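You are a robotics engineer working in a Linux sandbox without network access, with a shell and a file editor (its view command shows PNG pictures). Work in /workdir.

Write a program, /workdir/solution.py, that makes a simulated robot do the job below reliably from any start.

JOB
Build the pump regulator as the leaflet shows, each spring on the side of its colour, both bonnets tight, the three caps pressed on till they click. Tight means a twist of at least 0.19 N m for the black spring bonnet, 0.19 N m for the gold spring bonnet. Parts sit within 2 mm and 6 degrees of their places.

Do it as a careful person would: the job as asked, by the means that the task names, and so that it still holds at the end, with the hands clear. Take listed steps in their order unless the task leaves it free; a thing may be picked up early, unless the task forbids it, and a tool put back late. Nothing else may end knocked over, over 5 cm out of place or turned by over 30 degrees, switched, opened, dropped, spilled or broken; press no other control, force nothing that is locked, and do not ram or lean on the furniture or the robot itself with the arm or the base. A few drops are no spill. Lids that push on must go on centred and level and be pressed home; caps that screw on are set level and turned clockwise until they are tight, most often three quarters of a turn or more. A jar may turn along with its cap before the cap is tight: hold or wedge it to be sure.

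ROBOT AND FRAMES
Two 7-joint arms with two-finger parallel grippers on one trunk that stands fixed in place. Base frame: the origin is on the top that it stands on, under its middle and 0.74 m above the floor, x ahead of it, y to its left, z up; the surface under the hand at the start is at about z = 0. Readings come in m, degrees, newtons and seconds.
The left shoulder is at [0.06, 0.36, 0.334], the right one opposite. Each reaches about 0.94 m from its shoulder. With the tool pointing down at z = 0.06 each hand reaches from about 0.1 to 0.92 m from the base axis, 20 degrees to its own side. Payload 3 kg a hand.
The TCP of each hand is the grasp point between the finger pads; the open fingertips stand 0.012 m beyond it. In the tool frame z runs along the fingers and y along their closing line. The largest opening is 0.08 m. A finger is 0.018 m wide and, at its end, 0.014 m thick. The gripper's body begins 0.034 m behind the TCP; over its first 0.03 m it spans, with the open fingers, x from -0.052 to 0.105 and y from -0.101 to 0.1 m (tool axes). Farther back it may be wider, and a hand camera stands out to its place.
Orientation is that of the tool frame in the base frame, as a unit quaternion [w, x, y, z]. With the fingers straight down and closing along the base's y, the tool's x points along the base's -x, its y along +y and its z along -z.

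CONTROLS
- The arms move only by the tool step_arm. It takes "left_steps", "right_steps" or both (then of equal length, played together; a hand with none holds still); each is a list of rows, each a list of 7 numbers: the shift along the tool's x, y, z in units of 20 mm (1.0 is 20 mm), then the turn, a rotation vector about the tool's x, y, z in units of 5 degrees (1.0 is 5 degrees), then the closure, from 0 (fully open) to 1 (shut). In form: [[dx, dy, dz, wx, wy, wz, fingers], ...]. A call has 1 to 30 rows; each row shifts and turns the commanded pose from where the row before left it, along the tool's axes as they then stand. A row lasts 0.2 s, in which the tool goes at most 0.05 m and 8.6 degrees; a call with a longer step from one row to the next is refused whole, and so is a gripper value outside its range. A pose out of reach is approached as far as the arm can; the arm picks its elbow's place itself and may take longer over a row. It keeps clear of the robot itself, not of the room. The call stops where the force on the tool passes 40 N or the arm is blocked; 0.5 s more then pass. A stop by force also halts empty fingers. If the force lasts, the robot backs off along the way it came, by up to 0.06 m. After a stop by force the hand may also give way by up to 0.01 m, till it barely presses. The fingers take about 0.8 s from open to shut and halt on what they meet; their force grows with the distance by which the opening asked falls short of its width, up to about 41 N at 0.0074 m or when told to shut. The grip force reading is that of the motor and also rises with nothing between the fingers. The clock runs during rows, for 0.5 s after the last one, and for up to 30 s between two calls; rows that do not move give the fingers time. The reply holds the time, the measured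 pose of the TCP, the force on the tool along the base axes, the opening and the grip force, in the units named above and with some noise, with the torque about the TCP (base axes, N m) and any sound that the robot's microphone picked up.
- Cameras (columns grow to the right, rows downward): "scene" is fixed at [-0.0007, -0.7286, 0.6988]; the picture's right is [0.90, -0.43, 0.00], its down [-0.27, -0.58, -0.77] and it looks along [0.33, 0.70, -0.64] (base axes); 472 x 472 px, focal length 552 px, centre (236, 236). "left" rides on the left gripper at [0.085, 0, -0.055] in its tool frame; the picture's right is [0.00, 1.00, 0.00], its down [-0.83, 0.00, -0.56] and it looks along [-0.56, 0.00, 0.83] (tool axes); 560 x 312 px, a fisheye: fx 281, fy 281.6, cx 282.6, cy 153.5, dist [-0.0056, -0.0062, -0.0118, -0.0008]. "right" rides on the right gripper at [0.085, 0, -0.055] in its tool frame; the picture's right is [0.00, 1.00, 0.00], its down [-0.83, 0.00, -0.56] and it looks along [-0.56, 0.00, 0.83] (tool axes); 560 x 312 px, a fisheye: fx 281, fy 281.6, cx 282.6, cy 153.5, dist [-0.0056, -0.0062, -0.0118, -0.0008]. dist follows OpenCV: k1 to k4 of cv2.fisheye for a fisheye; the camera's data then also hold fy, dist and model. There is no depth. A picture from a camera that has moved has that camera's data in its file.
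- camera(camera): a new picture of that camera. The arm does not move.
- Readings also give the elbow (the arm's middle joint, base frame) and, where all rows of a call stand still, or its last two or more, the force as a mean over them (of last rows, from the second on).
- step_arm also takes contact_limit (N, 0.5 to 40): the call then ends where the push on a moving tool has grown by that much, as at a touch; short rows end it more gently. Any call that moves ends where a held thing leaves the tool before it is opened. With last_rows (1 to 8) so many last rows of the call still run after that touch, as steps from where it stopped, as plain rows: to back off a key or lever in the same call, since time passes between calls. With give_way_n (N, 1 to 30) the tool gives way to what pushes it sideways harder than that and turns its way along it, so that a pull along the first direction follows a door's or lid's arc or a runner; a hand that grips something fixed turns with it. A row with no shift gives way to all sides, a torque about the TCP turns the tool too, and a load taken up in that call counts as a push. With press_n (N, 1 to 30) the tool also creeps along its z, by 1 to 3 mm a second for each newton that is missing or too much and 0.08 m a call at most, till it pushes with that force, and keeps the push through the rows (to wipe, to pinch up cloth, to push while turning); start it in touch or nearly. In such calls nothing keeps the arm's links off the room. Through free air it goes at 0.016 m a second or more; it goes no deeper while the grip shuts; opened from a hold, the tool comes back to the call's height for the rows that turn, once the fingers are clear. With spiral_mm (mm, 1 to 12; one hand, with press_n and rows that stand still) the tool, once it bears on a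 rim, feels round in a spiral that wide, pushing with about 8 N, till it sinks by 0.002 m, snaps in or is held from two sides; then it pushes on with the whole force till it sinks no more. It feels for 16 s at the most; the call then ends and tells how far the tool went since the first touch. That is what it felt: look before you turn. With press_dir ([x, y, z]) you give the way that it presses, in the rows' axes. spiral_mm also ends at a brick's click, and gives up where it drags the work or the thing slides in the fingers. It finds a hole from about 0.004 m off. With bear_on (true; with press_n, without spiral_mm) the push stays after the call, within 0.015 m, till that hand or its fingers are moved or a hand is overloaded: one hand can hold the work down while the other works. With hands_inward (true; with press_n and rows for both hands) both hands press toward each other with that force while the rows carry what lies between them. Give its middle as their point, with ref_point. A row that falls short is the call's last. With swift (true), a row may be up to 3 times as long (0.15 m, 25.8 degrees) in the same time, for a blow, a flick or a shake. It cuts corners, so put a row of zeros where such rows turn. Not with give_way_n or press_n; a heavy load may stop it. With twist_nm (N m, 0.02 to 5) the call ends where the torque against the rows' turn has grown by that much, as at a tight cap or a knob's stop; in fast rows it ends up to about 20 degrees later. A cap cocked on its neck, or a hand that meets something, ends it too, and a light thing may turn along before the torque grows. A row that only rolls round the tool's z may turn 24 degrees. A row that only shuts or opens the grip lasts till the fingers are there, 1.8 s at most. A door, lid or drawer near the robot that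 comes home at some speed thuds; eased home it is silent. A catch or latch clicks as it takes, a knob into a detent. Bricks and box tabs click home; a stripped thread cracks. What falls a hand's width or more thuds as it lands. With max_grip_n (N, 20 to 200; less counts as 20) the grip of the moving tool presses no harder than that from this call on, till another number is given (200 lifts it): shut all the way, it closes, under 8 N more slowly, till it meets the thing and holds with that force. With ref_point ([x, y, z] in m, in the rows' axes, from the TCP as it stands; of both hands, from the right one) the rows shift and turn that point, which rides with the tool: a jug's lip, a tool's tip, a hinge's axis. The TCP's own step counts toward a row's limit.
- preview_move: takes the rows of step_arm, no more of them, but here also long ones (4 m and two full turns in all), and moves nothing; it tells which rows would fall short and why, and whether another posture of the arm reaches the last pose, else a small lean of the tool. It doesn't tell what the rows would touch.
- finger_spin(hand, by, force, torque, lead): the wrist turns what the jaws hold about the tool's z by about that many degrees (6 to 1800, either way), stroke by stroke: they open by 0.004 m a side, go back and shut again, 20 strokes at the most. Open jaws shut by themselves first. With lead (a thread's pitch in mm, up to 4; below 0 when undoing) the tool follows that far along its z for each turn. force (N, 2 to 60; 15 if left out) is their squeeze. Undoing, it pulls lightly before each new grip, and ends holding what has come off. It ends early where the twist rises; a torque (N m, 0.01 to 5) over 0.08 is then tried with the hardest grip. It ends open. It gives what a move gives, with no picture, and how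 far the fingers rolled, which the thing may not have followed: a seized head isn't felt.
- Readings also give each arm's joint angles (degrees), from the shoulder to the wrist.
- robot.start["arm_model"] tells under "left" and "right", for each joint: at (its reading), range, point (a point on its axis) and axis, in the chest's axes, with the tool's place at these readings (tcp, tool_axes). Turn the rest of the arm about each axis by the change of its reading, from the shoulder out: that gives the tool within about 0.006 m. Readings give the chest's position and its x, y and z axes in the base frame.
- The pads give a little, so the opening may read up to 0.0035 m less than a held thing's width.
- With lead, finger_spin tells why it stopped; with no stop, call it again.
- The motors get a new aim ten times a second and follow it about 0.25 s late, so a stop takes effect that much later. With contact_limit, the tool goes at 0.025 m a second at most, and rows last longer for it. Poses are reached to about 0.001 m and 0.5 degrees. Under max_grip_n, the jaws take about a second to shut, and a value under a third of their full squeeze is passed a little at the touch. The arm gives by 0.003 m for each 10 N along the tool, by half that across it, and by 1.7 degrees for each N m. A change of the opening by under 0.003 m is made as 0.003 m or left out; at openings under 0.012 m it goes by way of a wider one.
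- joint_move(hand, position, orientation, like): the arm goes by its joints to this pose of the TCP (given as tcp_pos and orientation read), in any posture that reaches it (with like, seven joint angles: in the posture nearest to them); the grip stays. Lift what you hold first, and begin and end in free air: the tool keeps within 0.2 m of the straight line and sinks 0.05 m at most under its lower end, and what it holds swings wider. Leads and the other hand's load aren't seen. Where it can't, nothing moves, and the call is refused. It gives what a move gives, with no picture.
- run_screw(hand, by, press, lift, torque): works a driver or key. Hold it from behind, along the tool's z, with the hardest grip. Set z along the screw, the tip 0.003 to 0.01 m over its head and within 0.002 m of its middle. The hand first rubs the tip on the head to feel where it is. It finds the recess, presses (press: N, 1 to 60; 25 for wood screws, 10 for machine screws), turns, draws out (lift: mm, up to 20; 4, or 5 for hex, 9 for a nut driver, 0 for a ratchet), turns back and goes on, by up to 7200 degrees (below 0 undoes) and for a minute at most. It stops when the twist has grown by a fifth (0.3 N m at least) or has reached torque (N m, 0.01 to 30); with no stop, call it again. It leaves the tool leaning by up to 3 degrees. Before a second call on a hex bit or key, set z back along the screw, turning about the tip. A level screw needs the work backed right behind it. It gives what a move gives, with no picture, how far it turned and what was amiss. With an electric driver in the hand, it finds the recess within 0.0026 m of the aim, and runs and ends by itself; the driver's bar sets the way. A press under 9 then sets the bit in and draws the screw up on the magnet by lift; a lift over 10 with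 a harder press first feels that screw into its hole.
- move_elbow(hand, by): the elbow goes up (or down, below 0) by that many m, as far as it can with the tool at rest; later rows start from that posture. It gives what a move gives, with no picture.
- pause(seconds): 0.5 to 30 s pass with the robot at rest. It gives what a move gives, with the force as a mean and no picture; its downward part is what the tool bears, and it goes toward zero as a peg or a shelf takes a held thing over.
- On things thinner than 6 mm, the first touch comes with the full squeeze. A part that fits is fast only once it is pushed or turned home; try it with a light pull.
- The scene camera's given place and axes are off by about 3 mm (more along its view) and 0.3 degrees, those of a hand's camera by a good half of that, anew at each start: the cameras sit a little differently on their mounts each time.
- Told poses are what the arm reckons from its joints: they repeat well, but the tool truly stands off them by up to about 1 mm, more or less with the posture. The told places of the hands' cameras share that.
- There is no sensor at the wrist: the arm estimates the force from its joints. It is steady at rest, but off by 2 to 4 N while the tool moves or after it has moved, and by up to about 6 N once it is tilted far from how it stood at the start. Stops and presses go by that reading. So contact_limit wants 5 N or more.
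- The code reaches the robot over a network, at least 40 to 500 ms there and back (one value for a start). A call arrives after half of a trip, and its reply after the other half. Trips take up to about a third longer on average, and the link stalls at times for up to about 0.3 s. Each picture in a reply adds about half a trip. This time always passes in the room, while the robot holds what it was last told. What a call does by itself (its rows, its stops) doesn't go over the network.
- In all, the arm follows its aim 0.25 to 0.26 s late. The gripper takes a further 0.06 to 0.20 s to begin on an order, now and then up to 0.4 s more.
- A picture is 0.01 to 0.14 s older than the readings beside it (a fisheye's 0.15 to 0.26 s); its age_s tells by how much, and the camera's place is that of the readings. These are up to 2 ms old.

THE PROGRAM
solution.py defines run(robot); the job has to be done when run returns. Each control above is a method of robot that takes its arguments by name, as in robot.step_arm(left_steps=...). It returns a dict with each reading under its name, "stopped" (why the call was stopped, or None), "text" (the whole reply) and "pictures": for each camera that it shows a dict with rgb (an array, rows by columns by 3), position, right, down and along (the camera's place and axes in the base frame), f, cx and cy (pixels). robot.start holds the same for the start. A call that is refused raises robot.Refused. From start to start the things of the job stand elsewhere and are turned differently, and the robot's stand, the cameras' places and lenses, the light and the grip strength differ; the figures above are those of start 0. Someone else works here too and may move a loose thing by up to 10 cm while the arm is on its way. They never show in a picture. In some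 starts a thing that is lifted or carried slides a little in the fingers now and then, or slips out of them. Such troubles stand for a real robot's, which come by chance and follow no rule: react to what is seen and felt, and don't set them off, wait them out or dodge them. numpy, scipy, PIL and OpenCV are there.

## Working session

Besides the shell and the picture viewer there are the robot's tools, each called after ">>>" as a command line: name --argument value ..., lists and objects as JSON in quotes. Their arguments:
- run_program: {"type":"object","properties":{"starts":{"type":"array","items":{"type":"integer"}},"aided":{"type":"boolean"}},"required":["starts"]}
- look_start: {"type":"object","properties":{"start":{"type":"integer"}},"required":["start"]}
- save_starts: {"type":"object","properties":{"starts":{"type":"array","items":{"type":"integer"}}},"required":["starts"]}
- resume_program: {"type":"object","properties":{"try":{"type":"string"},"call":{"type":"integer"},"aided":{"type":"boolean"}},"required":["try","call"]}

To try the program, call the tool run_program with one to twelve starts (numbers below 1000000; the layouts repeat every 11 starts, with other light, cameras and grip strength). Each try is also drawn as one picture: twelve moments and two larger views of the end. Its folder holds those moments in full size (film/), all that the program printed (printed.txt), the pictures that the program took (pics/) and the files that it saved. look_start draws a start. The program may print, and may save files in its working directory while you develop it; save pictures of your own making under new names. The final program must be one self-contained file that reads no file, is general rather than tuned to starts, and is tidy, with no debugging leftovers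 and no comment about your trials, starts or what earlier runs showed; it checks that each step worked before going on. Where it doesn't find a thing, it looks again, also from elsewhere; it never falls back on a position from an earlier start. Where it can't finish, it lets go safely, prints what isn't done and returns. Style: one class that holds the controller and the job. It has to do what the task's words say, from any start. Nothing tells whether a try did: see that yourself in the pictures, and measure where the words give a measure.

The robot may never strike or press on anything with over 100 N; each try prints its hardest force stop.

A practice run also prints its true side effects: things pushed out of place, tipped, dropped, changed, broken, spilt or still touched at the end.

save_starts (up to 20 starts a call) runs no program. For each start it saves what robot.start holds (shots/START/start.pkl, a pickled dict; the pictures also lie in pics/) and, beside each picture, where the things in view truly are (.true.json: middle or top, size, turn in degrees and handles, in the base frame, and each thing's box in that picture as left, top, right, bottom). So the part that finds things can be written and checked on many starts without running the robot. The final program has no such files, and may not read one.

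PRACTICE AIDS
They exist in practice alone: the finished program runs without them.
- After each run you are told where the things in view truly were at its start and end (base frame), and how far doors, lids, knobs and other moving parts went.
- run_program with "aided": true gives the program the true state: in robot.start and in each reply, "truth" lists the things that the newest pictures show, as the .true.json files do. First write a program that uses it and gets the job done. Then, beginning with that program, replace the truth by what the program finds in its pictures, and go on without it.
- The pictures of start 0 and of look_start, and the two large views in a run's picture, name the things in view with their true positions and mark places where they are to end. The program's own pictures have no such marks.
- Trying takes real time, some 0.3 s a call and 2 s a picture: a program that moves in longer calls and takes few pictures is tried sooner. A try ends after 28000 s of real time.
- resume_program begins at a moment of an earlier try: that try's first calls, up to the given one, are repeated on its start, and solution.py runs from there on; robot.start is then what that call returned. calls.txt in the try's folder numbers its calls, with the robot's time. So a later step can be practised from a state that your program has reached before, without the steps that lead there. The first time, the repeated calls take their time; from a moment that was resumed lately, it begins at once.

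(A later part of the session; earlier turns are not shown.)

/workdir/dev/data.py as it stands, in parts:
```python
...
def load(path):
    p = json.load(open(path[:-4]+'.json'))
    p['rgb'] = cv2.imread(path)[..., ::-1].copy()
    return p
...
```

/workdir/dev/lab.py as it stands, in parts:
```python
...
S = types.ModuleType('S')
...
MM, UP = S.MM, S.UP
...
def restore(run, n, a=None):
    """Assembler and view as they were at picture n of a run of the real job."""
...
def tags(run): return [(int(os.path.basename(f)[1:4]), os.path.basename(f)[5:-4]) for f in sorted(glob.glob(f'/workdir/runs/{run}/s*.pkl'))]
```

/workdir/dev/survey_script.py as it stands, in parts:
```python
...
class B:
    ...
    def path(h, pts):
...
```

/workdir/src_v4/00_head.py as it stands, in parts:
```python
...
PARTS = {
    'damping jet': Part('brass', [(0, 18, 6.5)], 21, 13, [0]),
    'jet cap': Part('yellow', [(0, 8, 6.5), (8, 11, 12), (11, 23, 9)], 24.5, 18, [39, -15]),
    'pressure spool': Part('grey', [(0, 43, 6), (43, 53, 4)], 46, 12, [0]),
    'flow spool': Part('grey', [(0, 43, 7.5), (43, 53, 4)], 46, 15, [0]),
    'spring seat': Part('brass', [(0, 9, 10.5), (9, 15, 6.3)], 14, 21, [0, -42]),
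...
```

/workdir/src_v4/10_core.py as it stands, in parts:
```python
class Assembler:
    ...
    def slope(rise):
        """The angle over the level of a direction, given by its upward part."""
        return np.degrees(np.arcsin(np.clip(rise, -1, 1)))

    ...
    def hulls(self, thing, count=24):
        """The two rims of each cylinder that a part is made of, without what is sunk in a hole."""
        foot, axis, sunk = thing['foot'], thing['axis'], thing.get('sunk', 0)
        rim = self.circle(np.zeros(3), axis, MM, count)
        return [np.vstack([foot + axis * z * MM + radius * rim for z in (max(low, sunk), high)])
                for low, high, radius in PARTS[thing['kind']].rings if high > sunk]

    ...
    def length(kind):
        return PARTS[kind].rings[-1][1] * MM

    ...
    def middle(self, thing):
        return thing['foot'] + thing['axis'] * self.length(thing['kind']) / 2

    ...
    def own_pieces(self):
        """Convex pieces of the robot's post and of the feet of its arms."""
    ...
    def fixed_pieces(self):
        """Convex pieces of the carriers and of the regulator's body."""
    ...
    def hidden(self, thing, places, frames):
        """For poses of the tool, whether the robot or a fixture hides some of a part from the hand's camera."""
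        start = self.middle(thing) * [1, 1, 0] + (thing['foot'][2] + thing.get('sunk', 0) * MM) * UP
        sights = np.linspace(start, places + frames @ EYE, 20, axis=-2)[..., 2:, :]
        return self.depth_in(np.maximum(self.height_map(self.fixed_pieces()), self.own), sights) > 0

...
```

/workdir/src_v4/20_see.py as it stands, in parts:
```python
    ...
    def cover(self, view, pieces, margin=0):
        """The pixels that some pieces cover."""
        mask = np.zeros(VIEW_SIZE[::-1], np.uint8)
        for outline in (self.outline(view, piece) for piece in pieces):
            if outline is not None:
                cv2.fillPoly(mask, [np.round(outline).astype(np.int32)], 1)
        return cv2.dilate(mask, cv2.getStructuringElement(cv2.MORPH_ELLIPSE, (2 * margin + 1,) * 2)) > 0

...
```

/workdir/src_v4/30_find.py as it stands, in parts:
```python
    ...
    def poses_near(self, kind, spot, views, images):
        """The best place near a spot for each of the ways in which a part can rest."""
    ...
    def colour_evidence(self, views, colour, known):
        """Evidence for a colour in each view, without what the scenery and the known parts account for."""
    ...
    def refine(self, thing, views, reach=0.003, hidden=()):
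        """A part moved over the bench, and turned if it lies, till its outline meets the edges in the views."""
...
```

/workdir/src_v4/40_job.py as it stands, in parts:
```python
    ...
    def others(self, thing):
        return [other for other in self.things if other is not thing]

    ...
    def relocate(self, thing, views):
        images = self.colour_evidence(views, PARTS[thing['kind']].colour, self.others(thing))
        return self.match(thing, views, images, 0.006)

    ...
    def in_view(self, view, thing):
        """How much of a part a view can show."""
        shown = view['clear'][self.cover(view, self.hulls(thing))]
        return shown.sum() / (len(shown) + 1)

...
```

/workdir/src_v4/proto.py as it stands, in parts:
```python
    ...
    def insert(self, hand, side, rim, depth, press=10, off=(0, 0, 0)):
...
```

>>> run_program --starts '[104,105,106,107,108,109,110,111,112,113,114,115]'

```text
start 104: the program ran to its end; ended at 1355 s after 667 calls; force stops 0; side effects: none; picture: runs/046_start104/film.png
truly, at the start (base frame, m): pressure spool middle [0.098, -0.094, 0.033], turned -92.0 degrees; spring seat middle [0.212, 0.038, 0.008], turned 122.0 degrees; red regulator spring middle [0.208, 0.094, 0.018], turned -122.0 degrees; spring guide middle [0.246, -0.24, 0.011], turned -9.0 degrees; flow spool middle [0.434, 0.412, 0.027], turned -11.0 degrees; spring seat middle [0.02, -0.116, 0.008], turned -58.0 degrees; green regulator spring middle [0.052, 0.199, 0.018], turned 143.0 degrees; spring guide middle [0.129, 0.032, 0.011], turned 46.0 degrees; damping jet middle [0.068, 0.116, 0.009], turned 5.0 degrees; black spring bonnet middle [0.446, -0.382, 0.017], turned 49.0 degrees; red tamper cap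 middle [0.377, 0.358, 0.009], turned -30.0 degrees; gold spring bonnet middle [0.363, 0.21, 0.019], turned -112.0 degrees; green tamper cap middle [0.319, -0.093, 0.009], turned -54.0 degrees; jet cap middle [0.389, 0.004, 0.012], turned -16.0 degrees; regulator leaflet middle [0.568, 0.018, 0.133], turned -89.0 degrees
truly, at the end (base frame, m): black spring bonnet middle [0.32, 0.078, 0.109], turned 53.0 degrees; red tamper cap middle [0.32, 0.078, 0.148], turned 110.0 degrees; gold spring bonnet middle [0.32, -0.018, 0.109], turned 169.0 degrees; green tamper cap middle [0.32, -0.018, 0.148], turned -145.0 degrees; jet cap middle [0.32, 0.03, 0.071], turned -7.0 degrees; valve coil middle [0.364, -0.86, 0.022], turned -90.0 degrees; valve coil middle [0.364, -0.935, 0.022], turned -90.0 degrees

start 105: the program ran to its end; ended at 1303 s after 708 calls; force stops 0; side effects: none; picture: runs/046_start105/film.png
truly, at the start (base frame, m): pressure spool middle [0.245, -0.032, 0.033], turned -94.0 degrees; spring seat middle [0.245, 0.04, 0.008], turned 128.0 degrees; red regulator spring middle [0.473, -0.225, 0.018], turned -39.0 degrees; spring guide middle [0.296, -0.159, 0.011], turned -157.0 degrees; flow spool middle [0.222, 0.106, 0.027], turned -44.0 degrees; spring seat middle [0.186, -0.046, 0.008], turned -168.0 degrees; green regulator spring middle [0.426, 0.322, 0.018], turned 107.0 degrees; spring guide middle [0.291, 0.502, 0.011], turned -124.0 degrees; damping jet middle [0.241, 0.15, 0.009], turned 180.0 degrees; black spring bonnet middle [0.338, -0.091, 0.017], turned 161.0 degrees; red tamper cap middle [0.407, 0.48, 0.009], turned -161.0 degrees; gold spring bonnet middle [0.4, 0.098, 0.019], turned 67.0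 degrees; jet cap middle [0.206, -0.247, 0.012], turned 58.0 degrees; regulator leaflet middle [0.571, 0.184, 0.133], turned -91.0 degrees; right spool carrier middle [0.23, 0.37, 0.009], turned -90.0 degrees
truly, at the end (base frame, m): red tamper cap middle [0.32, 0.178, 0.148], turned 162.0 degrees; valve coil middle [0.364, -0.835, 0.022], turned -90.0 degrees; valve coil middle [0.364, -0.76, 0.022], turned -90.0 degrees; valve coil middle [0.364, -0.91, 0.022], turned -90.0 degrees

start 106: the program ran to its end; ended at 1457 s after 780 calls; force stops 0; side effects: none; picture: runs/046_start106/film.png
truly, at the start (base frame, m): pressure spool middle [0.209, -0.016, 0.033], turned -86.0 degrees; spring seat middle [0.419, 0.396, 0.008], turned -8.0 degrees; red regulator spring middle [0.428, 0.022, 0.018], turned 9.0 degrees; spring guide middle [0.312, -0.173, 0.011], turned 123.0 degrees; flow spool middle [0.383, 0.267, 0.027], turned 20.0 degrees; spring seat middle [0.242, 0.085, 0.008], turned -138.0 degrees; green regulator spring middle [0.261, 0.174, 0.018], turned 70.0 degrees; spring guide middle [0.183, 0.05, 0.011], turned -18.0 degrees; damping jet middle [0.315, 0.008, 0.009], turned 29.0 degrees; black spring bonnet middle [0.133, -0.067, 0.017], turned 66.0 degrees; red tamper cap middle [0.401, 0.345, 0.009], turned 13.0 degrees; gold spring bonnet middle [0.087, 0.155, 0.019], turned 158.0 degrees; green tamper cap middle [0.411, 0.154, 0.009], turned 113.0 degrees; jet cap middle [0.146, 0.433, 0.012], turned 106.0 degrees; regulator leaflet middle [0.574, 0.056, 0.133], turned -88.0 degrees; left spool carrier middle [0.213, -0.066, 0.009], turned -86.0 degrees
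truly, at the end (base frame, m): black spring bonnet middle [0.32, 0.178, 0.109], turned 1.0 degrees; gold spring bonnet middle [0.32, 0.082, 0.109], turned -18.0 degrees; valve coil middle [0.363, -0.835, 0.022], turned -90.0 degrees; valve coil middle [0.363, -0.76, 0.022], turned -90.0 degrees; valve coil middle [0.363, -0.91, 0.022], turned -90.0 degrees

start 107: the program ran to its end; ended at 1236 s after 585 calls; force stops 0; side effects: none; picture: runs/046_start107/film.png
truly, at the start (base frame, m): pressure spool middle [0.225, -0.211, 0.033], turned -83.0 degrees; spring seat middle [0.376, 0.257, 0.008], turned 117.0 degrees; red regulator spring middle [0.345, -0.161, 0.018], turned 70.0 degrees; spring guide middle [0.357, -0.355, 0.011], turned 172.0 degrees; flow spool middle [0.316, 0.276, 0.027], turned -5.0 degrees; spring seat middle [0.399, 0.053, 0.008], turned 66.0 degrees; green regulator spring middle [0.335, 0.159, 0.018], turned 35.0 degrees; spring guide middle [0.168, 0.147, 0.011], turned 124.0 degrees; damping jet middle [0.209, 0.107, 0.009], turned -105.0 degrees; black spring bonnet middle [0.399, 0.134, 0.017], turned -104.0 degrees; red tamper cap middle [0.229, 0.147, 0.009], turned -116.0 degrees; gold spring bonnet middle [0.237, 0.007, 0.019], turned -105.0 degrees; green tamper cap middle [0.376, -0.245, 0.009], turned -94.0 degrees; jet cap middle [0.171, -0.02, 0.012], turned 14.0 degrees; regulator leaflet middle [0.567, 0.135, 0.133], turned -94.0 degrees; left spool carrier middle [0.231, -0.261, 0.009], turned -83.0 degrees
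truly, at the end (base frame, m): black spring bonnet middle [0.32, 0.078, 0.109], turned 98.0 degrees; red tamper cap middle [0.32, 0.078, 0.148], turned -116.0 degrees; gold spring bonnet middle [0.32, -0.018, 0.109], turned -24.0 degrees; green tamper cap middle [0.32, -0.018, 0.148], turned -94.0 degrees; jet cap middle [0.32, 0.03, 0.071], turned 174.0 degrees; valve coil middle [0.364, -0.86, 0.022], turned -90.0 degrees; valve coil middle [0.364, -0.935, 0.022], turned -90.0 degrees

start 108: the program ran to its end; ended at 2032 s after 1063 calls; force stops 1, the hardest at 40 N; side effects: rg seal red on the floor; picture: runs/046_start108/film.png
truly, at the start (base frame, m): pressure spool middle [0.173, -0.227, 0.033], turned -76.0 degrees; spring seat middle [0.114, 0.199, 0.008], turned -68.0 degrees; red regulator spring middle [0.159, -0.062, 0.018], turned -148.0 degrees; spring guide middle [0.13, -0.151, 0.011], turned 72.0 degrees; flow spool middle [0.379, 0.071, 0.027], turned 73.0 degrees; spring seat middle [0.277, -0.261, 0.008], turned 24.0 degrees; green regulator spring middle [0.252, 0.025, 0.018], turned 27.0 degrees; spring guide middle [0.309, 0.058, 0.011], turned -119.0 degrees; damping jet middle [0.379, -0.05, 0.009], turned -115.0 degrees; black spring bonnet middle [0.452, -0.343, 0.017], turned 59.0 degrees; red tamper cap middle [0.161, 0.177, 0.009], turned 148.0 degrees; gold spring bonnet middle [0.425, 0.233, 0.019], turned 97.0 degrees; green tamper cap middle [0.113, -0.081, 0.009], turned 158.0 degrees; jet cap middle [0.421, 0.029, 0.012], turned -164.0 degrees; regulator leaflet middle [0.574, -0.039, 0.133], turned -88.0 degrees
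truly, at the end (base frame, m): black spring bonnet middle [0.32, -0.022, 0.109], turned -37.0 degrees; gold spring bonnet middle [0.32, -0.118, 0.109], turned 140.0 degrees; green tamper cap middle [0.175, -0.139, 0.009], turned 37.0 degrees; jet cap middle [0.32, -0.07, 0.071], turned -154.0 degrees; valve coil middle [0.363, -0.96, 0.022], turned -90.0 degrees
Not done (the red tamper cap is not to be found): red tamper cap, green tamper cap

start 109: the program ran to its end; ended at 1328 s after 693 calls; force stops 0; side effects: none; picture: runs/046_start109/film.png
truly, at the start (base frame, m): pressure spool middle [0.249, 0.015, 0.033], turned -104.0 degrees; spring seat middle [0.121, 0.085, 0.008], turned -143.0 degrees; red regulator spring middle [0.335, -0.071, 0.018], turned -73.0 degrees; spring guide middle [0.192, 0.12, 0.011], turned -51.0 degrees; flow spool middle [0.296, 0.329, 0.027], turned 151.0 degrees; spring seat middle [0.344, -0.357, 0.008], turned 9.0 degrees; green regulator spring middle [0.279, 0.476, 0.018], turned -141.0 degrees; spring guide middle [0.38, 0.091, 0.011], turned 5.0 degrees; damping jet middle [0.15, 0.236, 0.009], turned -158.0 degrees; black spring bonnet middle [0.39, -0.034, 0.017], turned -83.0 degrees; red tamper cap middle [0.11, 0.207, 0.009], turned -79.0 degrees; gold spring bonnet middle [0.358, 0.425, 0.019], turned 152.0 degrees; green tamper cap middle [0.375, -0.163, 0.009], turned 2.0 degrees; jet cap middle [0.394, 0.222, 0.012], turned -16.0 degrees; regulator leaflet middle [0.577, 0.132, 0.133], turned -91.0 degrees; right spool carrier middle [0.23, 0.32, 0.009], turned -90.0 degrees
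truly, at the end (base frame, m): black spring bonnet middle [0.32, 0.128, 0.109], turned -47.0 degrees; red tamper cap middle [0.32, 0.128, 0.148], turned -179.0 degrees; gold spring bonnet middle [0.32, 0.032, 0.109], turned -5.0 degrees; green tamper cap middle [0.32, 0.032, 0.148], turned 2.0 degrees; jet cap middle [0.32, 0.08, 0.071], turned -16.0 degrees; valve coil middle [0.363, -0.81, 0.022], turned -90.0 degrees; valve coil middle [0.363, -0.885, 0.022], turned -90.0 degrees; valve coil middle [0.363, -0.96, 0.022], turned -90.0 degrees

start 110: the program ran to its end; ended at 1704 s after 841 calls; force stops 0; side effects: none; picture: runs/046_start110/film.png
truly, at the start (base frame, m): pressure spool middle [0.358, -0.251, 0.033], turned -116.0 degrees; red regulator spring middle [0.407, -0.116, 0.018], turned -119.0 degrees; spring guide middle [0.38, -0.009, 0.011], turned 116.0 degrees; spring seat middle [0.384, -0.433, 0.008], turned -42.0 degrees; green regulator spring middle [0.345, 0.261, 0.018], turned -58.0 degrees; spring guide middle [0.511, 0.268, 0.011], turned -91.0 degrees; black spring bonnet middle [0.281, -0.265, 0.018], turned -162.0 degrees; red tamper cap middle [0.283, 0.082, 0.009], turned 28.0 degrees; gold spring bonnet middle [0.208, 0.021, 0.019], turned 168.0 degrees; green tamper cap middle [0.257, -0.073, 0.009], turned -119.0 degrees; jet cap middle [0.304, 0.132, 0.012], turned 30.0 degrees; regulator leaflet middle [0.578, -0.131, 0.133], turned -92.0 degrees; left spool carrier middle [0.336, -0.296, 0.009], turned -116.0 degrees
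truly, at the end (base frame, m): black spring bonnet middle [0.32, -0.022, 0.109], turned -20.0 degrees; red tamper cap middle [0.32, -0.022, 0.148], turned 67.0 degrees; gold spring bonnet middle [0.32, -0.118, 0.109], turned 156.0 degrees; green tamper cap middle [0.32, -0.118, 0.148], turned 61.0 degrees; jet cap middle [0.32, -0.07, 0.071], turned 10.0 degrees; valve coil middle [0.363, -0.96, 0.022], turned -90.0 degrees

start 111: the program ran to its end; ended at 1675 s after 820 calls; force stops 0; side effects: none; picture: runs/046_start111/film.png
truly, at the start (base frame, m): pressure spool middle [0.254, -0.275, 0.033], turned -102.0 degrees; spring seat middle [0.089, 0.244, 0.008], turned 95.0 degrees; red regulator spring middle [0.09, -0.102, 0.018], turned -136.0 degrees; spring guide middle [0.137, -0.095, 0.011], turned -70.0 degrees; flow spool middle [0.385, -0.065, 0.027], turned 112.0 degrees; spring seat middle [0.371, -0.368, 0.008], turned 28.0 degrees; green regulator spring middle [0.311, 0.34, 0.018], turned -76.0 degrees; spring guide middle [0.249, -0.165, 0.011], turned -31.0 degrees; damping jet middle [0.222, -0.125, 0.009], turned -103.0 degrees; black spring bonnet middle [0.485, -0.312, 0.017], turned -33.0 degrees; red tamper cap middle [0.093, 0.165, 0.009], turned 47.0 degrees; gold spring bonnet middle [0.245, -0.017, 0.019], turned 78.0 degrees; green tamper cap middle [0.102, -0.209, 0.009], turned 111.0 degrees; jet cap middle [0.165, 0.067, 0.012], turned -22.0 degrees; regulator leaflet middle [0.534, -0.001, 0.133], turned -92.0 degrees; left spool carrier middle [0.243, -0.324, 0.009], turned -102.0 degrees
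truly, at the end (base frame, m): black spring bonnet middle [0.32, -0.022, 0.109], turned -167.0 degrees; red tamper cap middle [0.32, -0.022, 0.148], turned -55.0 degrees; gold spring bonnet middle [0.32, -0.118, 0.109], turned -127.0 degrees; green tamper cap middle [0.32, -0.118, 0.148], turned -159.0 degrees; jet cap middle [0.32, -0.07, 0.071], turned 140.0 degrees; valve coil middle [0.364, -0.96, 0.022], turned -90.0 degrees

start 112: the program ran to its end; ended at 1363 s after 730 calls; force stops 0; side effects: none; picture: runs/046_start112/film.png
truly, at the start (base frame, m): pressure spool middle [0.23, -0.06, 0.033], turned -90.0 degrees; spring seat middle [0.088, 0.141, 0.008], turned 130.0 degrees; red regulator spring middle [0.285, -0.186, 0.018], turned -39.0 degrees; spring guide middle [0.425, -0.199, 0.011], turned 77.0 degrees; flow spool middle [0.084, 0.208, 0.027], turned -162.0 degrees; spring seat middle [0.205, 0.194, 0.008], turned -112.0 degrees; green regulator spring middle [0.198, 0.535, 0.018], turned 116.0 degrees; spring guide middle [0.382, 0.195, 0.011], turned 126.0 degrees; damping jet middle [0.263, 0.042, 0.009], turned 145.0 degrees; black spring bonnet middle [0.328, -0.052, 0.017], turned -137.0 degrees; gold spring bonnet middle [0.411, 0.423, 0.019], turned -17.0 degrees; green tamper cap middle [0.256, 0.193, 0.009], turned 107.0 degrees; jet cap middle [0.133, 0.244, 0.012], turned -94.0 degrees; regulator leaflet middle [0.564, 0.136, 0.133], turned -92.0 degrees; right spool carrier middle [0.23, 0.37, 0.009], turned -90.0 degrees
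truly, at the end (base frame, m): spring seat middle [0.32, 0.082, 0.086], turned 39.0 degrees; green regulator spring middle [0.32, 0.082, 0.105], turned 84.0 degrees; spring guide middle [0.32, 0.082, 0.122], turned -63.0 degrees; black spring bonnet middle [0.32, 0.178, 0.109], turned 165.0 degrees; red tamper cap middle [0.32, 0.178, 0.148], turned 13.0 degrees; gold spring bonnet middle [0.32, 0.082, 0.109], turned 34.0 degrees; green tamper cap middle [0.32, 0.082, 0.148], turned -153.0 degrees; jet cap middle [0.32, 0.13, 0.071], turned 167.0 degrees; valve coil middle [0.364, -0.835, 0.022], turned -90.0 degrees; valve coil middle [0.364, -0.76, 0.022], turned -90.0 degrees; valve coil middle [0.364, -0.91, 0.022], turned -90.0 degrees

start 113: the program ran to its end; ended at 1448 s after 666 calls; force stops 1, the hardest at 44 N; side effects: none; picture: runs/046_start113/film.png
truly, at the start (base frame, m): pressure spool middle [0.259, -0.068, 0.033], turned -85.0 degrees; spring seat middle [0.228, 0.122, 0.008], turned -83.0 degrees; red regulator spring middle [0.41, -0.045, 0.018], turned 111.0 degrees; spring guide middle [0.323, -0.289, 0.011], turned 54.0 degrees; flow spool middle [0.296, 0.258, 0.027], turned 115.0 degrees; spring seat middle [0.202, -0.202, 0.008], turned -116.0 degrees; green regulator spring middle [0.176, 0.069, 0.018], turned -104.0 degrees; spring guide middle [0.478, 0.278, 0.011], turned 43.0 degrees; damping jet middle [0.155, 0.019, 0.009], turned -60.0 degrees; black spring bonnet middle [0.401, -0.235, 0.017], turned -135.0 degrees; red tamper cap middle [0.368, 0.312, 0.009], turned 65.0 degrees; gold spring bonnet middle [0.094, 0.179, 0.019], turned -101.0 degrees; green tamper cap middle [0.195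, -0.09, 0.009], turned 111.0 degrees; jet cap middle [0.118, 0.008, 0.012], turned 10.0 degrees; regulator leaflet middle [0.56, 0.029, 0.133], turned -91.0 degrees; left spool carrier middle [0.263, -0.118, 0.009], turned -85.0 degrees
truly, at the end (base frame, m): black spring bonnet middle [0.32, 0.178, 0.109], turned -127.0 degrees; red tamper cap middle [0.32, 0.178, 0.148], turned 62.0 degrees; gold spring bonnet middle [0.32, 0.082, 0.109], turned -66.0 degrees; green tamper cap middle [0.32, 0.082, 0.148], turned 101.0 degrees; jet cap middle [0.32, 0.13, 0.071], turned -32.0 degrees; valve coil middle [0.364, -0.835, 0.022], turned -90.0 degrees; valve coil middle [0.364, -0.76, 0.022], turned -90.0 degrees; valve coil middle [0.364, -0.91, 0.022], turned -90.0 degrees

start 114: the program ran to its end; ended at 1312 s after 622 calls; force stops 0; side effects: none; picture: runs/046_start114/film.png
truly, at the start (base frame, m): pressure spool middle [0.203, -0.002, 0.033], turned -90.0 degrees; spring seat middle [0.303, 0.368, 0.008], turned 18.0 degrees; red regulator spring middle [0.146, 0.07, 0.018], turned 13.0 degrees; spring guide middle [0.268, 0.166, 0.011], turned 136.0 degrees; flow spool middle [0.237, 0.241, 0.027], turned -42.0 degrees; spring seat middle [0.428, -0.083, 0.008], turned -8.0 degrees; green regulator spring middle [0.192, 0.132, 0.018], turned 108.0 degrees; spring guide middle [0.363, 0.429, 0.011], turned 151.0 degrees; damping jet middle [0.227, -0.154, 0.009], turned 170.0 degrees; black spring bonnet middle [0.34, -0.022, 0.017], turned -7.0 degrees; red tamper cap middle [0.307, 0.252, 0.009], turned -89.0 degrees; gold spring bonnet middle [0.158, 0.222, 0.019], turned 137.0 degrees; green tamper cap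 middle [0.212, 0.082, 0.009], turned -112.0 degrees; jet cap middle [0.139, -0.071, 0.012], turned 41.0 degrees; regulator leaflet middle [0.567, 0.161, 0.133], turned -90.0 degrees; right spool carrier middle [0.23, 0.37, 0.009], turned -90.0 degrees
truly, at the end (base frame, m): spring seat middle [0.32, 0.082, 0.086], turned 118.0 degrees; spring guide middle [0.32, 0.082, 0.122], turned 166.0 degrees; green regulator spring middle [0.32, 0.082, 0.105], turned -33.0 degrees; black spring bonnet middle [0.32, 0.178, 0.109], turned 168.0 degrees; red tamper cap middle [0.32, 0.178, 0.148], turned 0.0 degrees; gold spring bonnet middle [0.32, 0.082, 0.109], turned 1.0 degrees; green tamper cap middle [0.32, 0.082, 0.148], turned -142.0 degrees; jet cap middle [0.32, 0.13, 0.071], turned -139.0 degrees; valve coil middle [0.364, -0.835, 0.022], turned -90.0 degrees; valve coil middle [0.364, -0.76, 0.022], turned -90.0 degrees; valve coil middle [0.364, -0.91, 0.022], turned -90.0 degrees

start 115: the program ran to its end; ended at 1320 s after 646 calls; force stops 0; side effects: none; picture: runs/046_start115/film.png
truly, at the start (base frame, m): pressure spool middle [0.098, -0.094, 0.033], turned -92.0 degrees; spring seat middle [0.212, 0.038, 0.008], turned 122.0 degrees; red regulator spring middle [0.208, 0.094, 0.018], turned -122.0 degrees; spring guide middle [0.246, -0.24, 0.011], turned -9.0 degrees; flow spool middle [0.434, 0.412, 0.027], turned -11.0 degrees; spring seat middle [0.02, -0.116, 0.008], turned -58.0 degrees; green regulator spring middle [0.052, 0.199, 0.018], turned 143.0 degrees; spring guide middle [0.129, 0.032, 0.011], turned 46.0 degrees; damping jet middle [0.068, 0.116, 0.009], turned 5.0 degrees; black spring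 bonnet middle [0.446, -0.382, 0.017], turned 49.0 degrees; red tamper cap middle [0.377, 0.358, 0.009], turned -30.0 degrees; gold spring bonnet middle [0.363, 0.21, 0.019], turned -112.0 degrees; green tamper cap middle [0.319, -0.093, 0.009], turned -54.0 degrees; jet cap middle [0.389, 0.004, 0.012], turned -16.0 degrees; regulator leaflet middle [0.568, 0.018, 0.133], turned -89.0 degrees
truly, at the end (base frame, m): black spring bonnet middle [0.32, 0.078, 0.109], turned 141.0 degrees; red tamper cap middle [0.32, 0.078, 0.148], turned -169.0 degrees; gold spring bonnet middle [0.32, -0.018, 0.109], turned 1.0 degrees; green tamper cap middle [0.32, -0.018, 0.148], turned -145.0 degrees; jet cap middle [0.32, 0.03, 0.071], turned -7.0 degrees; valve coil middle [0.364, -0.86, 0.022], turned -90.0 degrees; valve coil middle [0.364, -0.935, 0.022], turned -90.0 degrees
```

```bash
cd /workdir; cat > dev/ends.py <<'EOF'
import sys, glob, cv2, numpy as np, os
ims = []
for run in sorted(glob.glob(f'/workdir/runs/{sys.argv[1]}_start*'), key=lambda r: int(r.split('start')[1])):
    last = sorted(glob.glob(run + '/pics/*.png'), key=lambda p: int(os.path.basename(p).split('_')[0]))[-1]
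    im = cv2.imread(last)[:, 80:480].copy()
    cv2.putText(im, run.split('start')[1] + ' ' + os.path.basename(last), (5, 300), 0, 0.6, (0, 0, 255), 2)
    ims.append(im)
    print(os.path.basename(run), repr(open(run + '/printed.txt').read()))
while len(ims) % 4: ims.append(np.zeros_like(ims[0]))
cv2.imwrite('/tmp/a.png', np.vstack([np.hstack(ims[k:k + 4]) for k in range(0, len(ims), 4)]))
EOF
python3 dev/ends.py 046; ls runs/046_start108/pics | grep png | tail -75 | tr '\n' ' '; ls runs/046_start108/film
```

```text
046_start104 ''
046_start105 ''
046_start106 ''
046_start107 ''
046_start108 'Not done (the red tamper cap is not to be found): red tamper cap, green tamper cap\n'
046_start109 ''
046_start110 ''
046_start111 ''
046_start112 ''
046_start113 ''
046_start114 ''
046_start115 ''
401_left.png 409_left.png 416_left.png 427_right.png 433_right.png 442_right.png 449_right.png 453_right.png 457_right.png 484_right.png 488_right.png 500_left.png 510_right.png 519_left.png 530_right.png 534_right.png 542_right.png 561_right.png 564_right.png 581_right.png 587_right.png 593_right.png 600_right.png 617_right.png 623_right.png 632_right.png 636_right.png 640_right.png 650_left.png 658_left.png 662_left.png 667_left.png 670_left.png 692_right.png 698_right.png 705_right.png 740_right.png 745_right.png 749_right.png 753_right.png 765_left.png 774_left.png 778_left.png 785_left.png 788_left.png 805_left.png 813_left.png 821_left.png 825_left.png 836_left.png 841_left.png 862_right.png 868_right.png 875_right.png 903_right.png 907_right.png 915_right.png 919_right.png 923_right.png 932_left.png 936_left.png 940_left.png 944_left.png 948_left.png 952_left.png 956_left.png 960_left.png 969_right.png 973_right.png 977_right.png 981_right.png 985_right.png 989_right.png 993_right.png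 997_right.png 00_0s.png
01_51s.png
02_97s.png
03_138s.png
04_253s.png
05_422s.png
06_660s.png
07_916s.png
08_1189s.png
09_1395s.png
10_1716s.png
11_2032s.png
```

View /tmp/a.png

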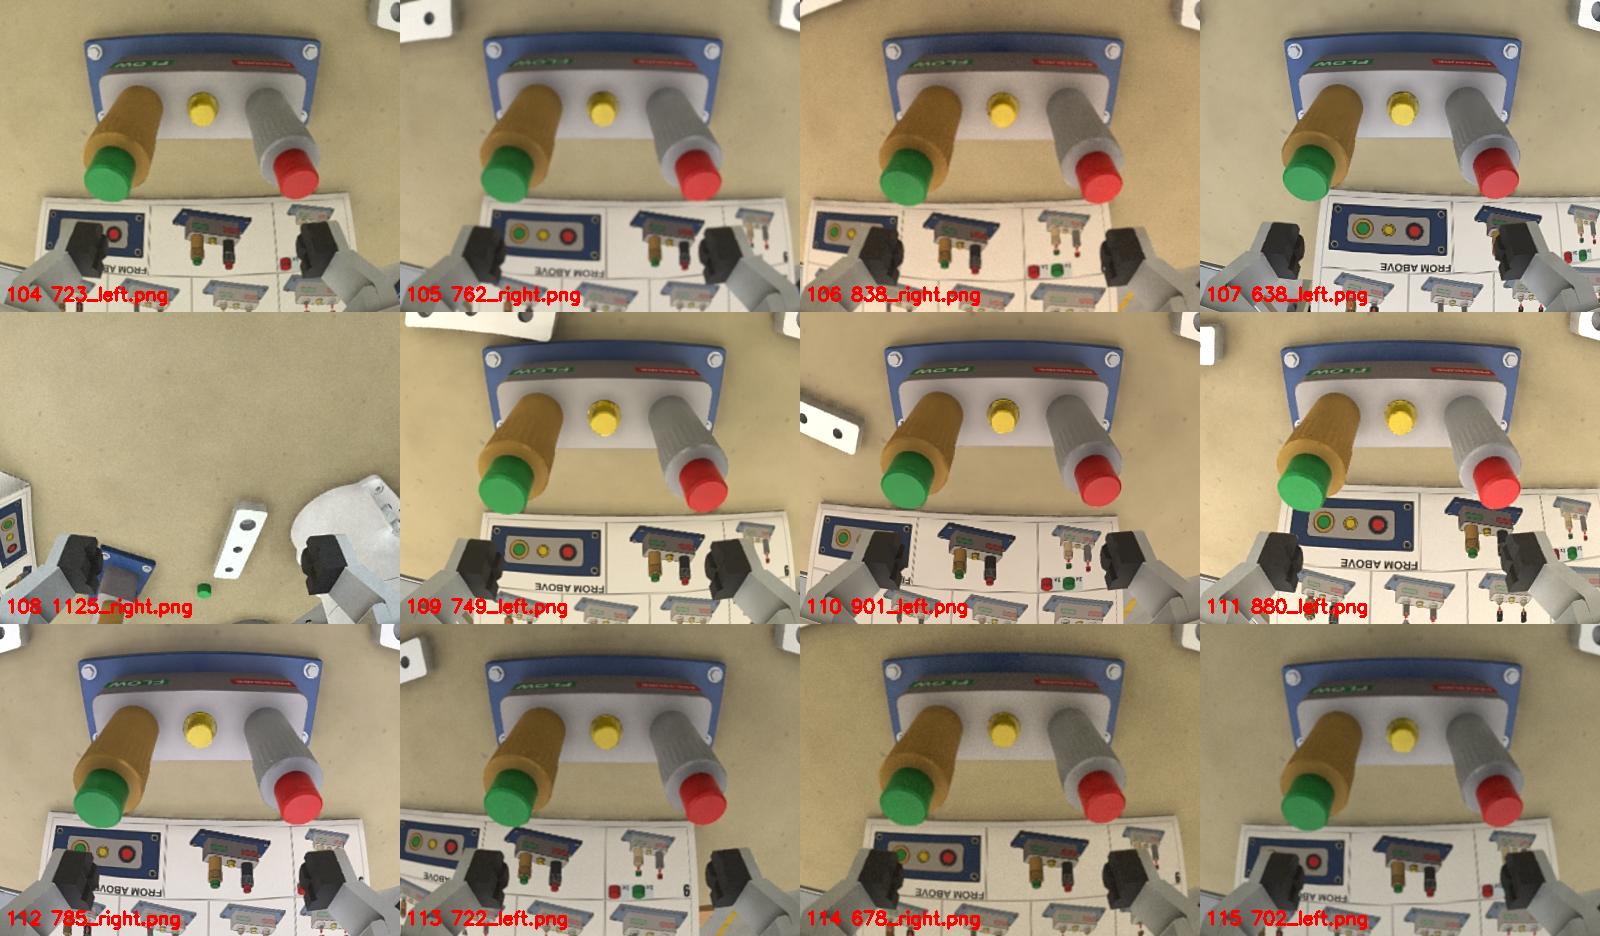

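```bash
cd /workdir; sed -n '790,880p' runs/046_start108/calls.txt | awk '{printf "%s %s %s; ", $1, $2, $4} END {print ""}'; python3 - <<'EOF'
import cv2, numpy as np, json
names = '825_left 836_left 841_left 862_right 868_right 875_right 903_right 907_right 915_right 919_right 923_right 932_left'.split()
ims = []
for n in names:
    im = cv2.imread(f'/workdir/runs/046_start108/pics/{n}.png'); j = json.load(open(f'/workdir/runs/046_start108/pics/{n}.json'))
    cv2.putText(im, n + ' ' + str(np.round(j['position'], 2)), (5, 20), 0, 0.55, (0, 0, 255), 2); ims.append(im)
cv2.imwrite('/tmp/a.png', np.vstack([np.hstack(ims[k:k + 3]) for k in range(0, len(ims), 3)]))
EOF
```

```text
790 1626.0 step_arm; 791 1626.6 preview_move; 792 1629.9 step_arm; 793 1633.2 joint_move; 794 1636.0 joint_move; 795 1636.2 preview_move; 796 1642.5 step_arm; 797 1643.8 move_elbow; 798 1644.9 step_arm; 799 1646.0 pause; 800 1646.2 camera; 801 1647.6 step_arm; 802 1649.5 step_arm; 803 1650.4 step_arm; 804 1651.3 step_arm; 805 1652.5 pause; 806 1652.6 camera; 807 1654.6 step_arm; 808 1655.7 step_arm; 809 1657.6 step_arm; 810 1657.8 preview_move; 811 1660.8 step_arm; 812 1661.9 pause; 813 1662.0 camera; 814 1663.8 step_arm; 815 1665.3 step_arm; 816 1682.4 step_arm; 817 1683.3 step_arm; 818 1684.2 step_arm; 819 1685.6 step_arm; 820 1696.5 step_arm; 821 1697.7 step_arm; 822 1700.0 step_arm; 823 1701.6 step_arm; 824 1702.8 step_arm; 825 1704.3 step_arm; 826 1705.6 step_arm; 827 1707.0 step_arm; 828 1709.2 step_arm; 829 1711.4 step_arm; 830 1713.7 step_arm; 831 1714.8 step_arm; 832 1715.8 step_arm; 833 1717.1 step_arm; 834 1718.4 step_arm; 835 1719.6 step_arm; 836 1720.3 preview_move; 837 1721.8 step_arm; 838 1722.8 step_arm; 839 1724.0 pause; 840 1724.2 camera; 841 1725.3 step_arm; 842 1727.3 step_arm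; 843 1728.4 pause; 844 1728.6 camera; 845 1730.6 step_arm; 846 1731.8 step_arm; 847 1732.9 step_arm; 848 1734.8 step_arm; 849 1735.1 preview_move; 850 1737.0 step_arm; 851 1738.2 pause; 852 1738.3 camera; 853 1738.8 preview_move; 854 1743.0 step_arm; 855 1744.4 pause; 856 1744.6 camera; 857 1745.0 preview_move; 858 1749.3 step_arm; 859 1750.5 pause; 860 1750.6 camera; 861 1751.0 preview_move; 862 1757.7 step_arm; 863 1759.9 step_arm; 864 1763.1 joint_move; 865 1766.0 joint_move; 866 1766.2 preview_move; 867 1768.5 step_arm; 868 1769.7 pause; 869 1769.9 camera; 870 1770.2 preview_move; 871 1774.0 step_arm; 872 1775.2 pause; 873 1775.3 camera; 874 1775.6 preview_move; 875 1779.1 step_arm; 876 1780.3 pause; 877 1780.4 camera; 878 1780.7 preview_move; 879 1784.2 step_arm; 880 1785.4 pause; 
```

View /tmp/a.png

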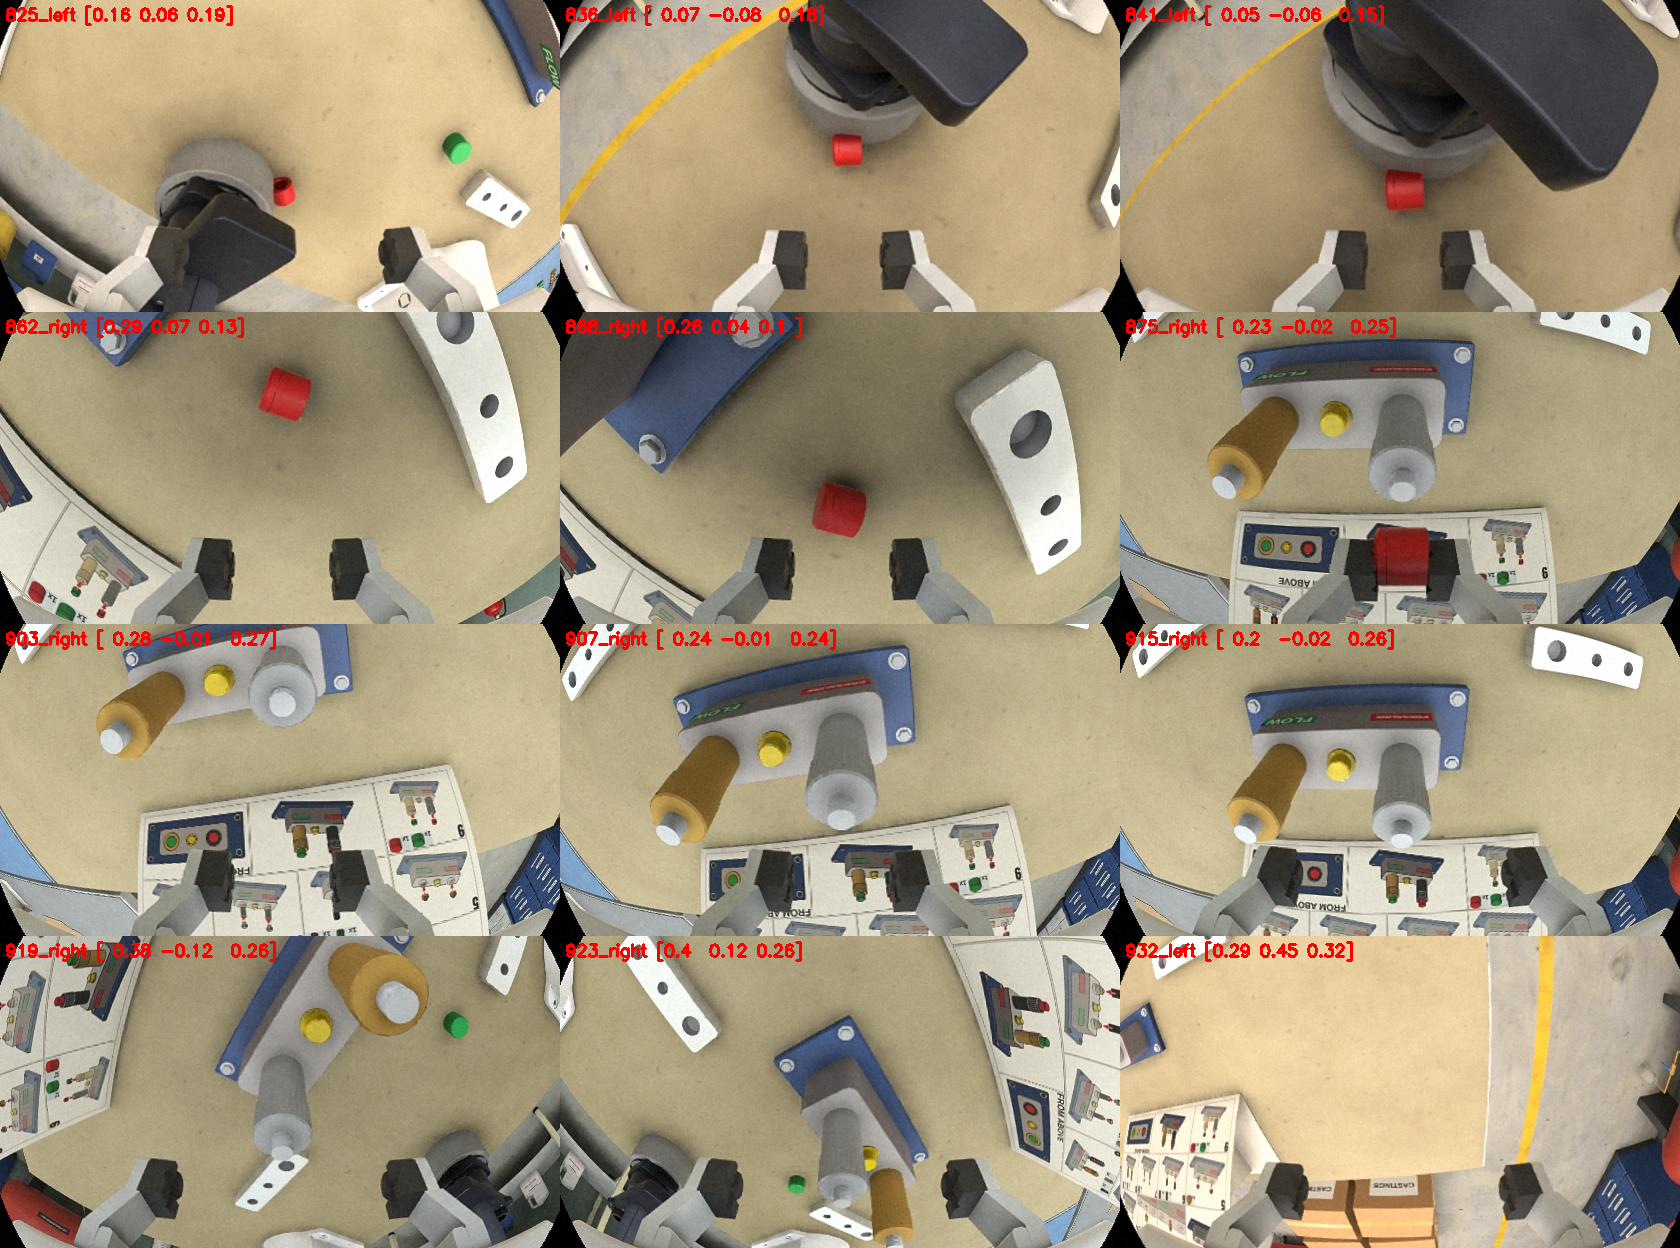

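```bash
cd /workdir; cat dev/data.py; cat runs/046_start108/pics/862_right.json; nproc; ls runs | sed 's/_start.*//' | sort | uniq -c | tail -16 | tr '\n' ' '
```

```text
import glob, json, pickle, numpy as np, cv2, os
def load(path):
    p = json.load(open(path[:-4]+'.json'))
    p['rgb'] = cv2.imread(path)[..., ::-1].copy()
    return p
def surveys():
    out = {}
    for d in sorted(glob.glob('/workdir/runs/009_start*')):
        s = int(d.split('start')[1])
        pics = [(f.split('_')[-1][:-4], load(f)) for f in sorted(glob.glob(d+'/pics/*.png')) if '/000_' not in f]
        out[s] = (pics, json.load(open(d+'/truth.json')))
    for d in sorted(glob.glob('/workdir/runs/012_start*')) + ['/workdir/runs/014_start10']:
        s = int(d.split('start')[1]); ps = [pickle.load(open(f, 'rb')) for f in sorted(glob.glob(d+'/s00[1-8]_survey.pkl'))]
        T = {}
        for p in ps:
            for t in p['truth']: T[t['name'], tuple(np.round(t['centre'], 2))] = t
        out[s] = ([(p['hand'], p['pic']) for p in ps], list(T.values()))
    return out
def seq(run, n):
    return pickle.load(open(glob.glob(f'/workdir/runs/{run}/s{n:03d}_*.pkl')[0], 'rb'))
{"position": [0.2859, 0.0698, 0.1313], "right": [-0.7673, 0.6413, -0.0012], "down": [0.5297, 0.6348, 0.5626], "along": [0.3615, 0.431, -0.8268], "f": 281.0, "cx": 282.6, "cy": 153.5, "fy": 281.6, "dist": [-0.0056, -0.0062, -0.0118, -0.0008], "model": "fisheye", "age_s": 0.207}2
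      1 031       1 032       6 033      12 034       1 035       1 036       1 037      12 038      12 039       1 040       1 041       1 042       1 043      12 044       4 045      12 046 
```

```bash
cd /workdir; cat > dev/t_rival.py <<'EOF'
import sys; sys.path.insert(0, '/workdir/dev')
from lab import *
def rivals(a, thing, views):
    images = a.colour_evidence(views, S.PARTS[thing['kind']].colour, a.others(thing))
    spot = a.middle(thing) * [1, 1, 0] + np.vstack(a.hulls(thing))[:, 2].min() * UP
    return [a.refine(a.refine(t, views), views, 0.001) for t in a.poses_near(thing['kind'], spot, views, images)]
out = []
for run in sorted(sum([glob.glob(f'/workdir/runs/{p}_start*') for p in sys.argv[2:]], [])):
    run = os.path.basename(run); a = None; T = tags(run); views = []
    for n, tag in T:
        if tag not in ('view_from_above', 'pick'): continue
        a, v = restore(run, n, a)
        views = [v] if tag == 'view_from_above' else views + [v]
        loose = [t for t in a.things if 'step' not in t]
        thing = min(loose, key=lambda t: np.linalg.norm((a.middle(t) - v['at'])[:2]))
        if a.length(thing['kind']) > 0.04 or thing.get('sunk'): continue
        tr = [t for t in v['truth'] or [] if t['name'] == thing['kind'] and np.linalg.norm(a.middle(thing) - t['centre']) < 0.012]
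        if not tr: continue
        if a.hidden(thing, v['at'], v['tool']): v['clear'] &= ~a.cover(v, a.fixed_pieces() + a.own_pieces(), 2)
        if max(a.in_view(x, thing) for x in views) < 0.4: continue
        seen = a.relocate(thing, views)
        seen = a.refine(a.refine(seen if seen['seen'] > 0.5 else thing, views), views, 0.001)
        t0 = time.process_time(); R = rivals(a, thing, views)
        tilt = lambda t: round(90 - a.slope(t['axis'][2]))
        out.append(dict(run=run, n=n, tag=tag, kind=thing['kind'], truth=tr[0]['tilt'], tilt=tilt(seen), edges=seen['edges'], fit=seen.get('fit'), score=seen.get('score'),
                        rivals=[(tilt(t), t['edges'], t['fit'], t['score'], float(t['axis'] @ seen['axis'])) for t in R], dt=time.process_time() - t0))
    print(run, len(out), flush=True)
    pickle.dump(out, open(sys.argv[1], 'wb'))
EOF
export OMP_NUM_THREADS=1; (python3 dev/t_rival.py /tmp/r1.pkl 044 045 034 > /tmp/r1.log 2>&1 &); timeout 560 python3 dev/t_rival.py /tmp/r2.pkl 038 039 > /tmp/r2.log 2>&1; tail -2 /tmp/r1.log /tmp/r2.log
```

```text
tail: option used in invalid context -- 2
```

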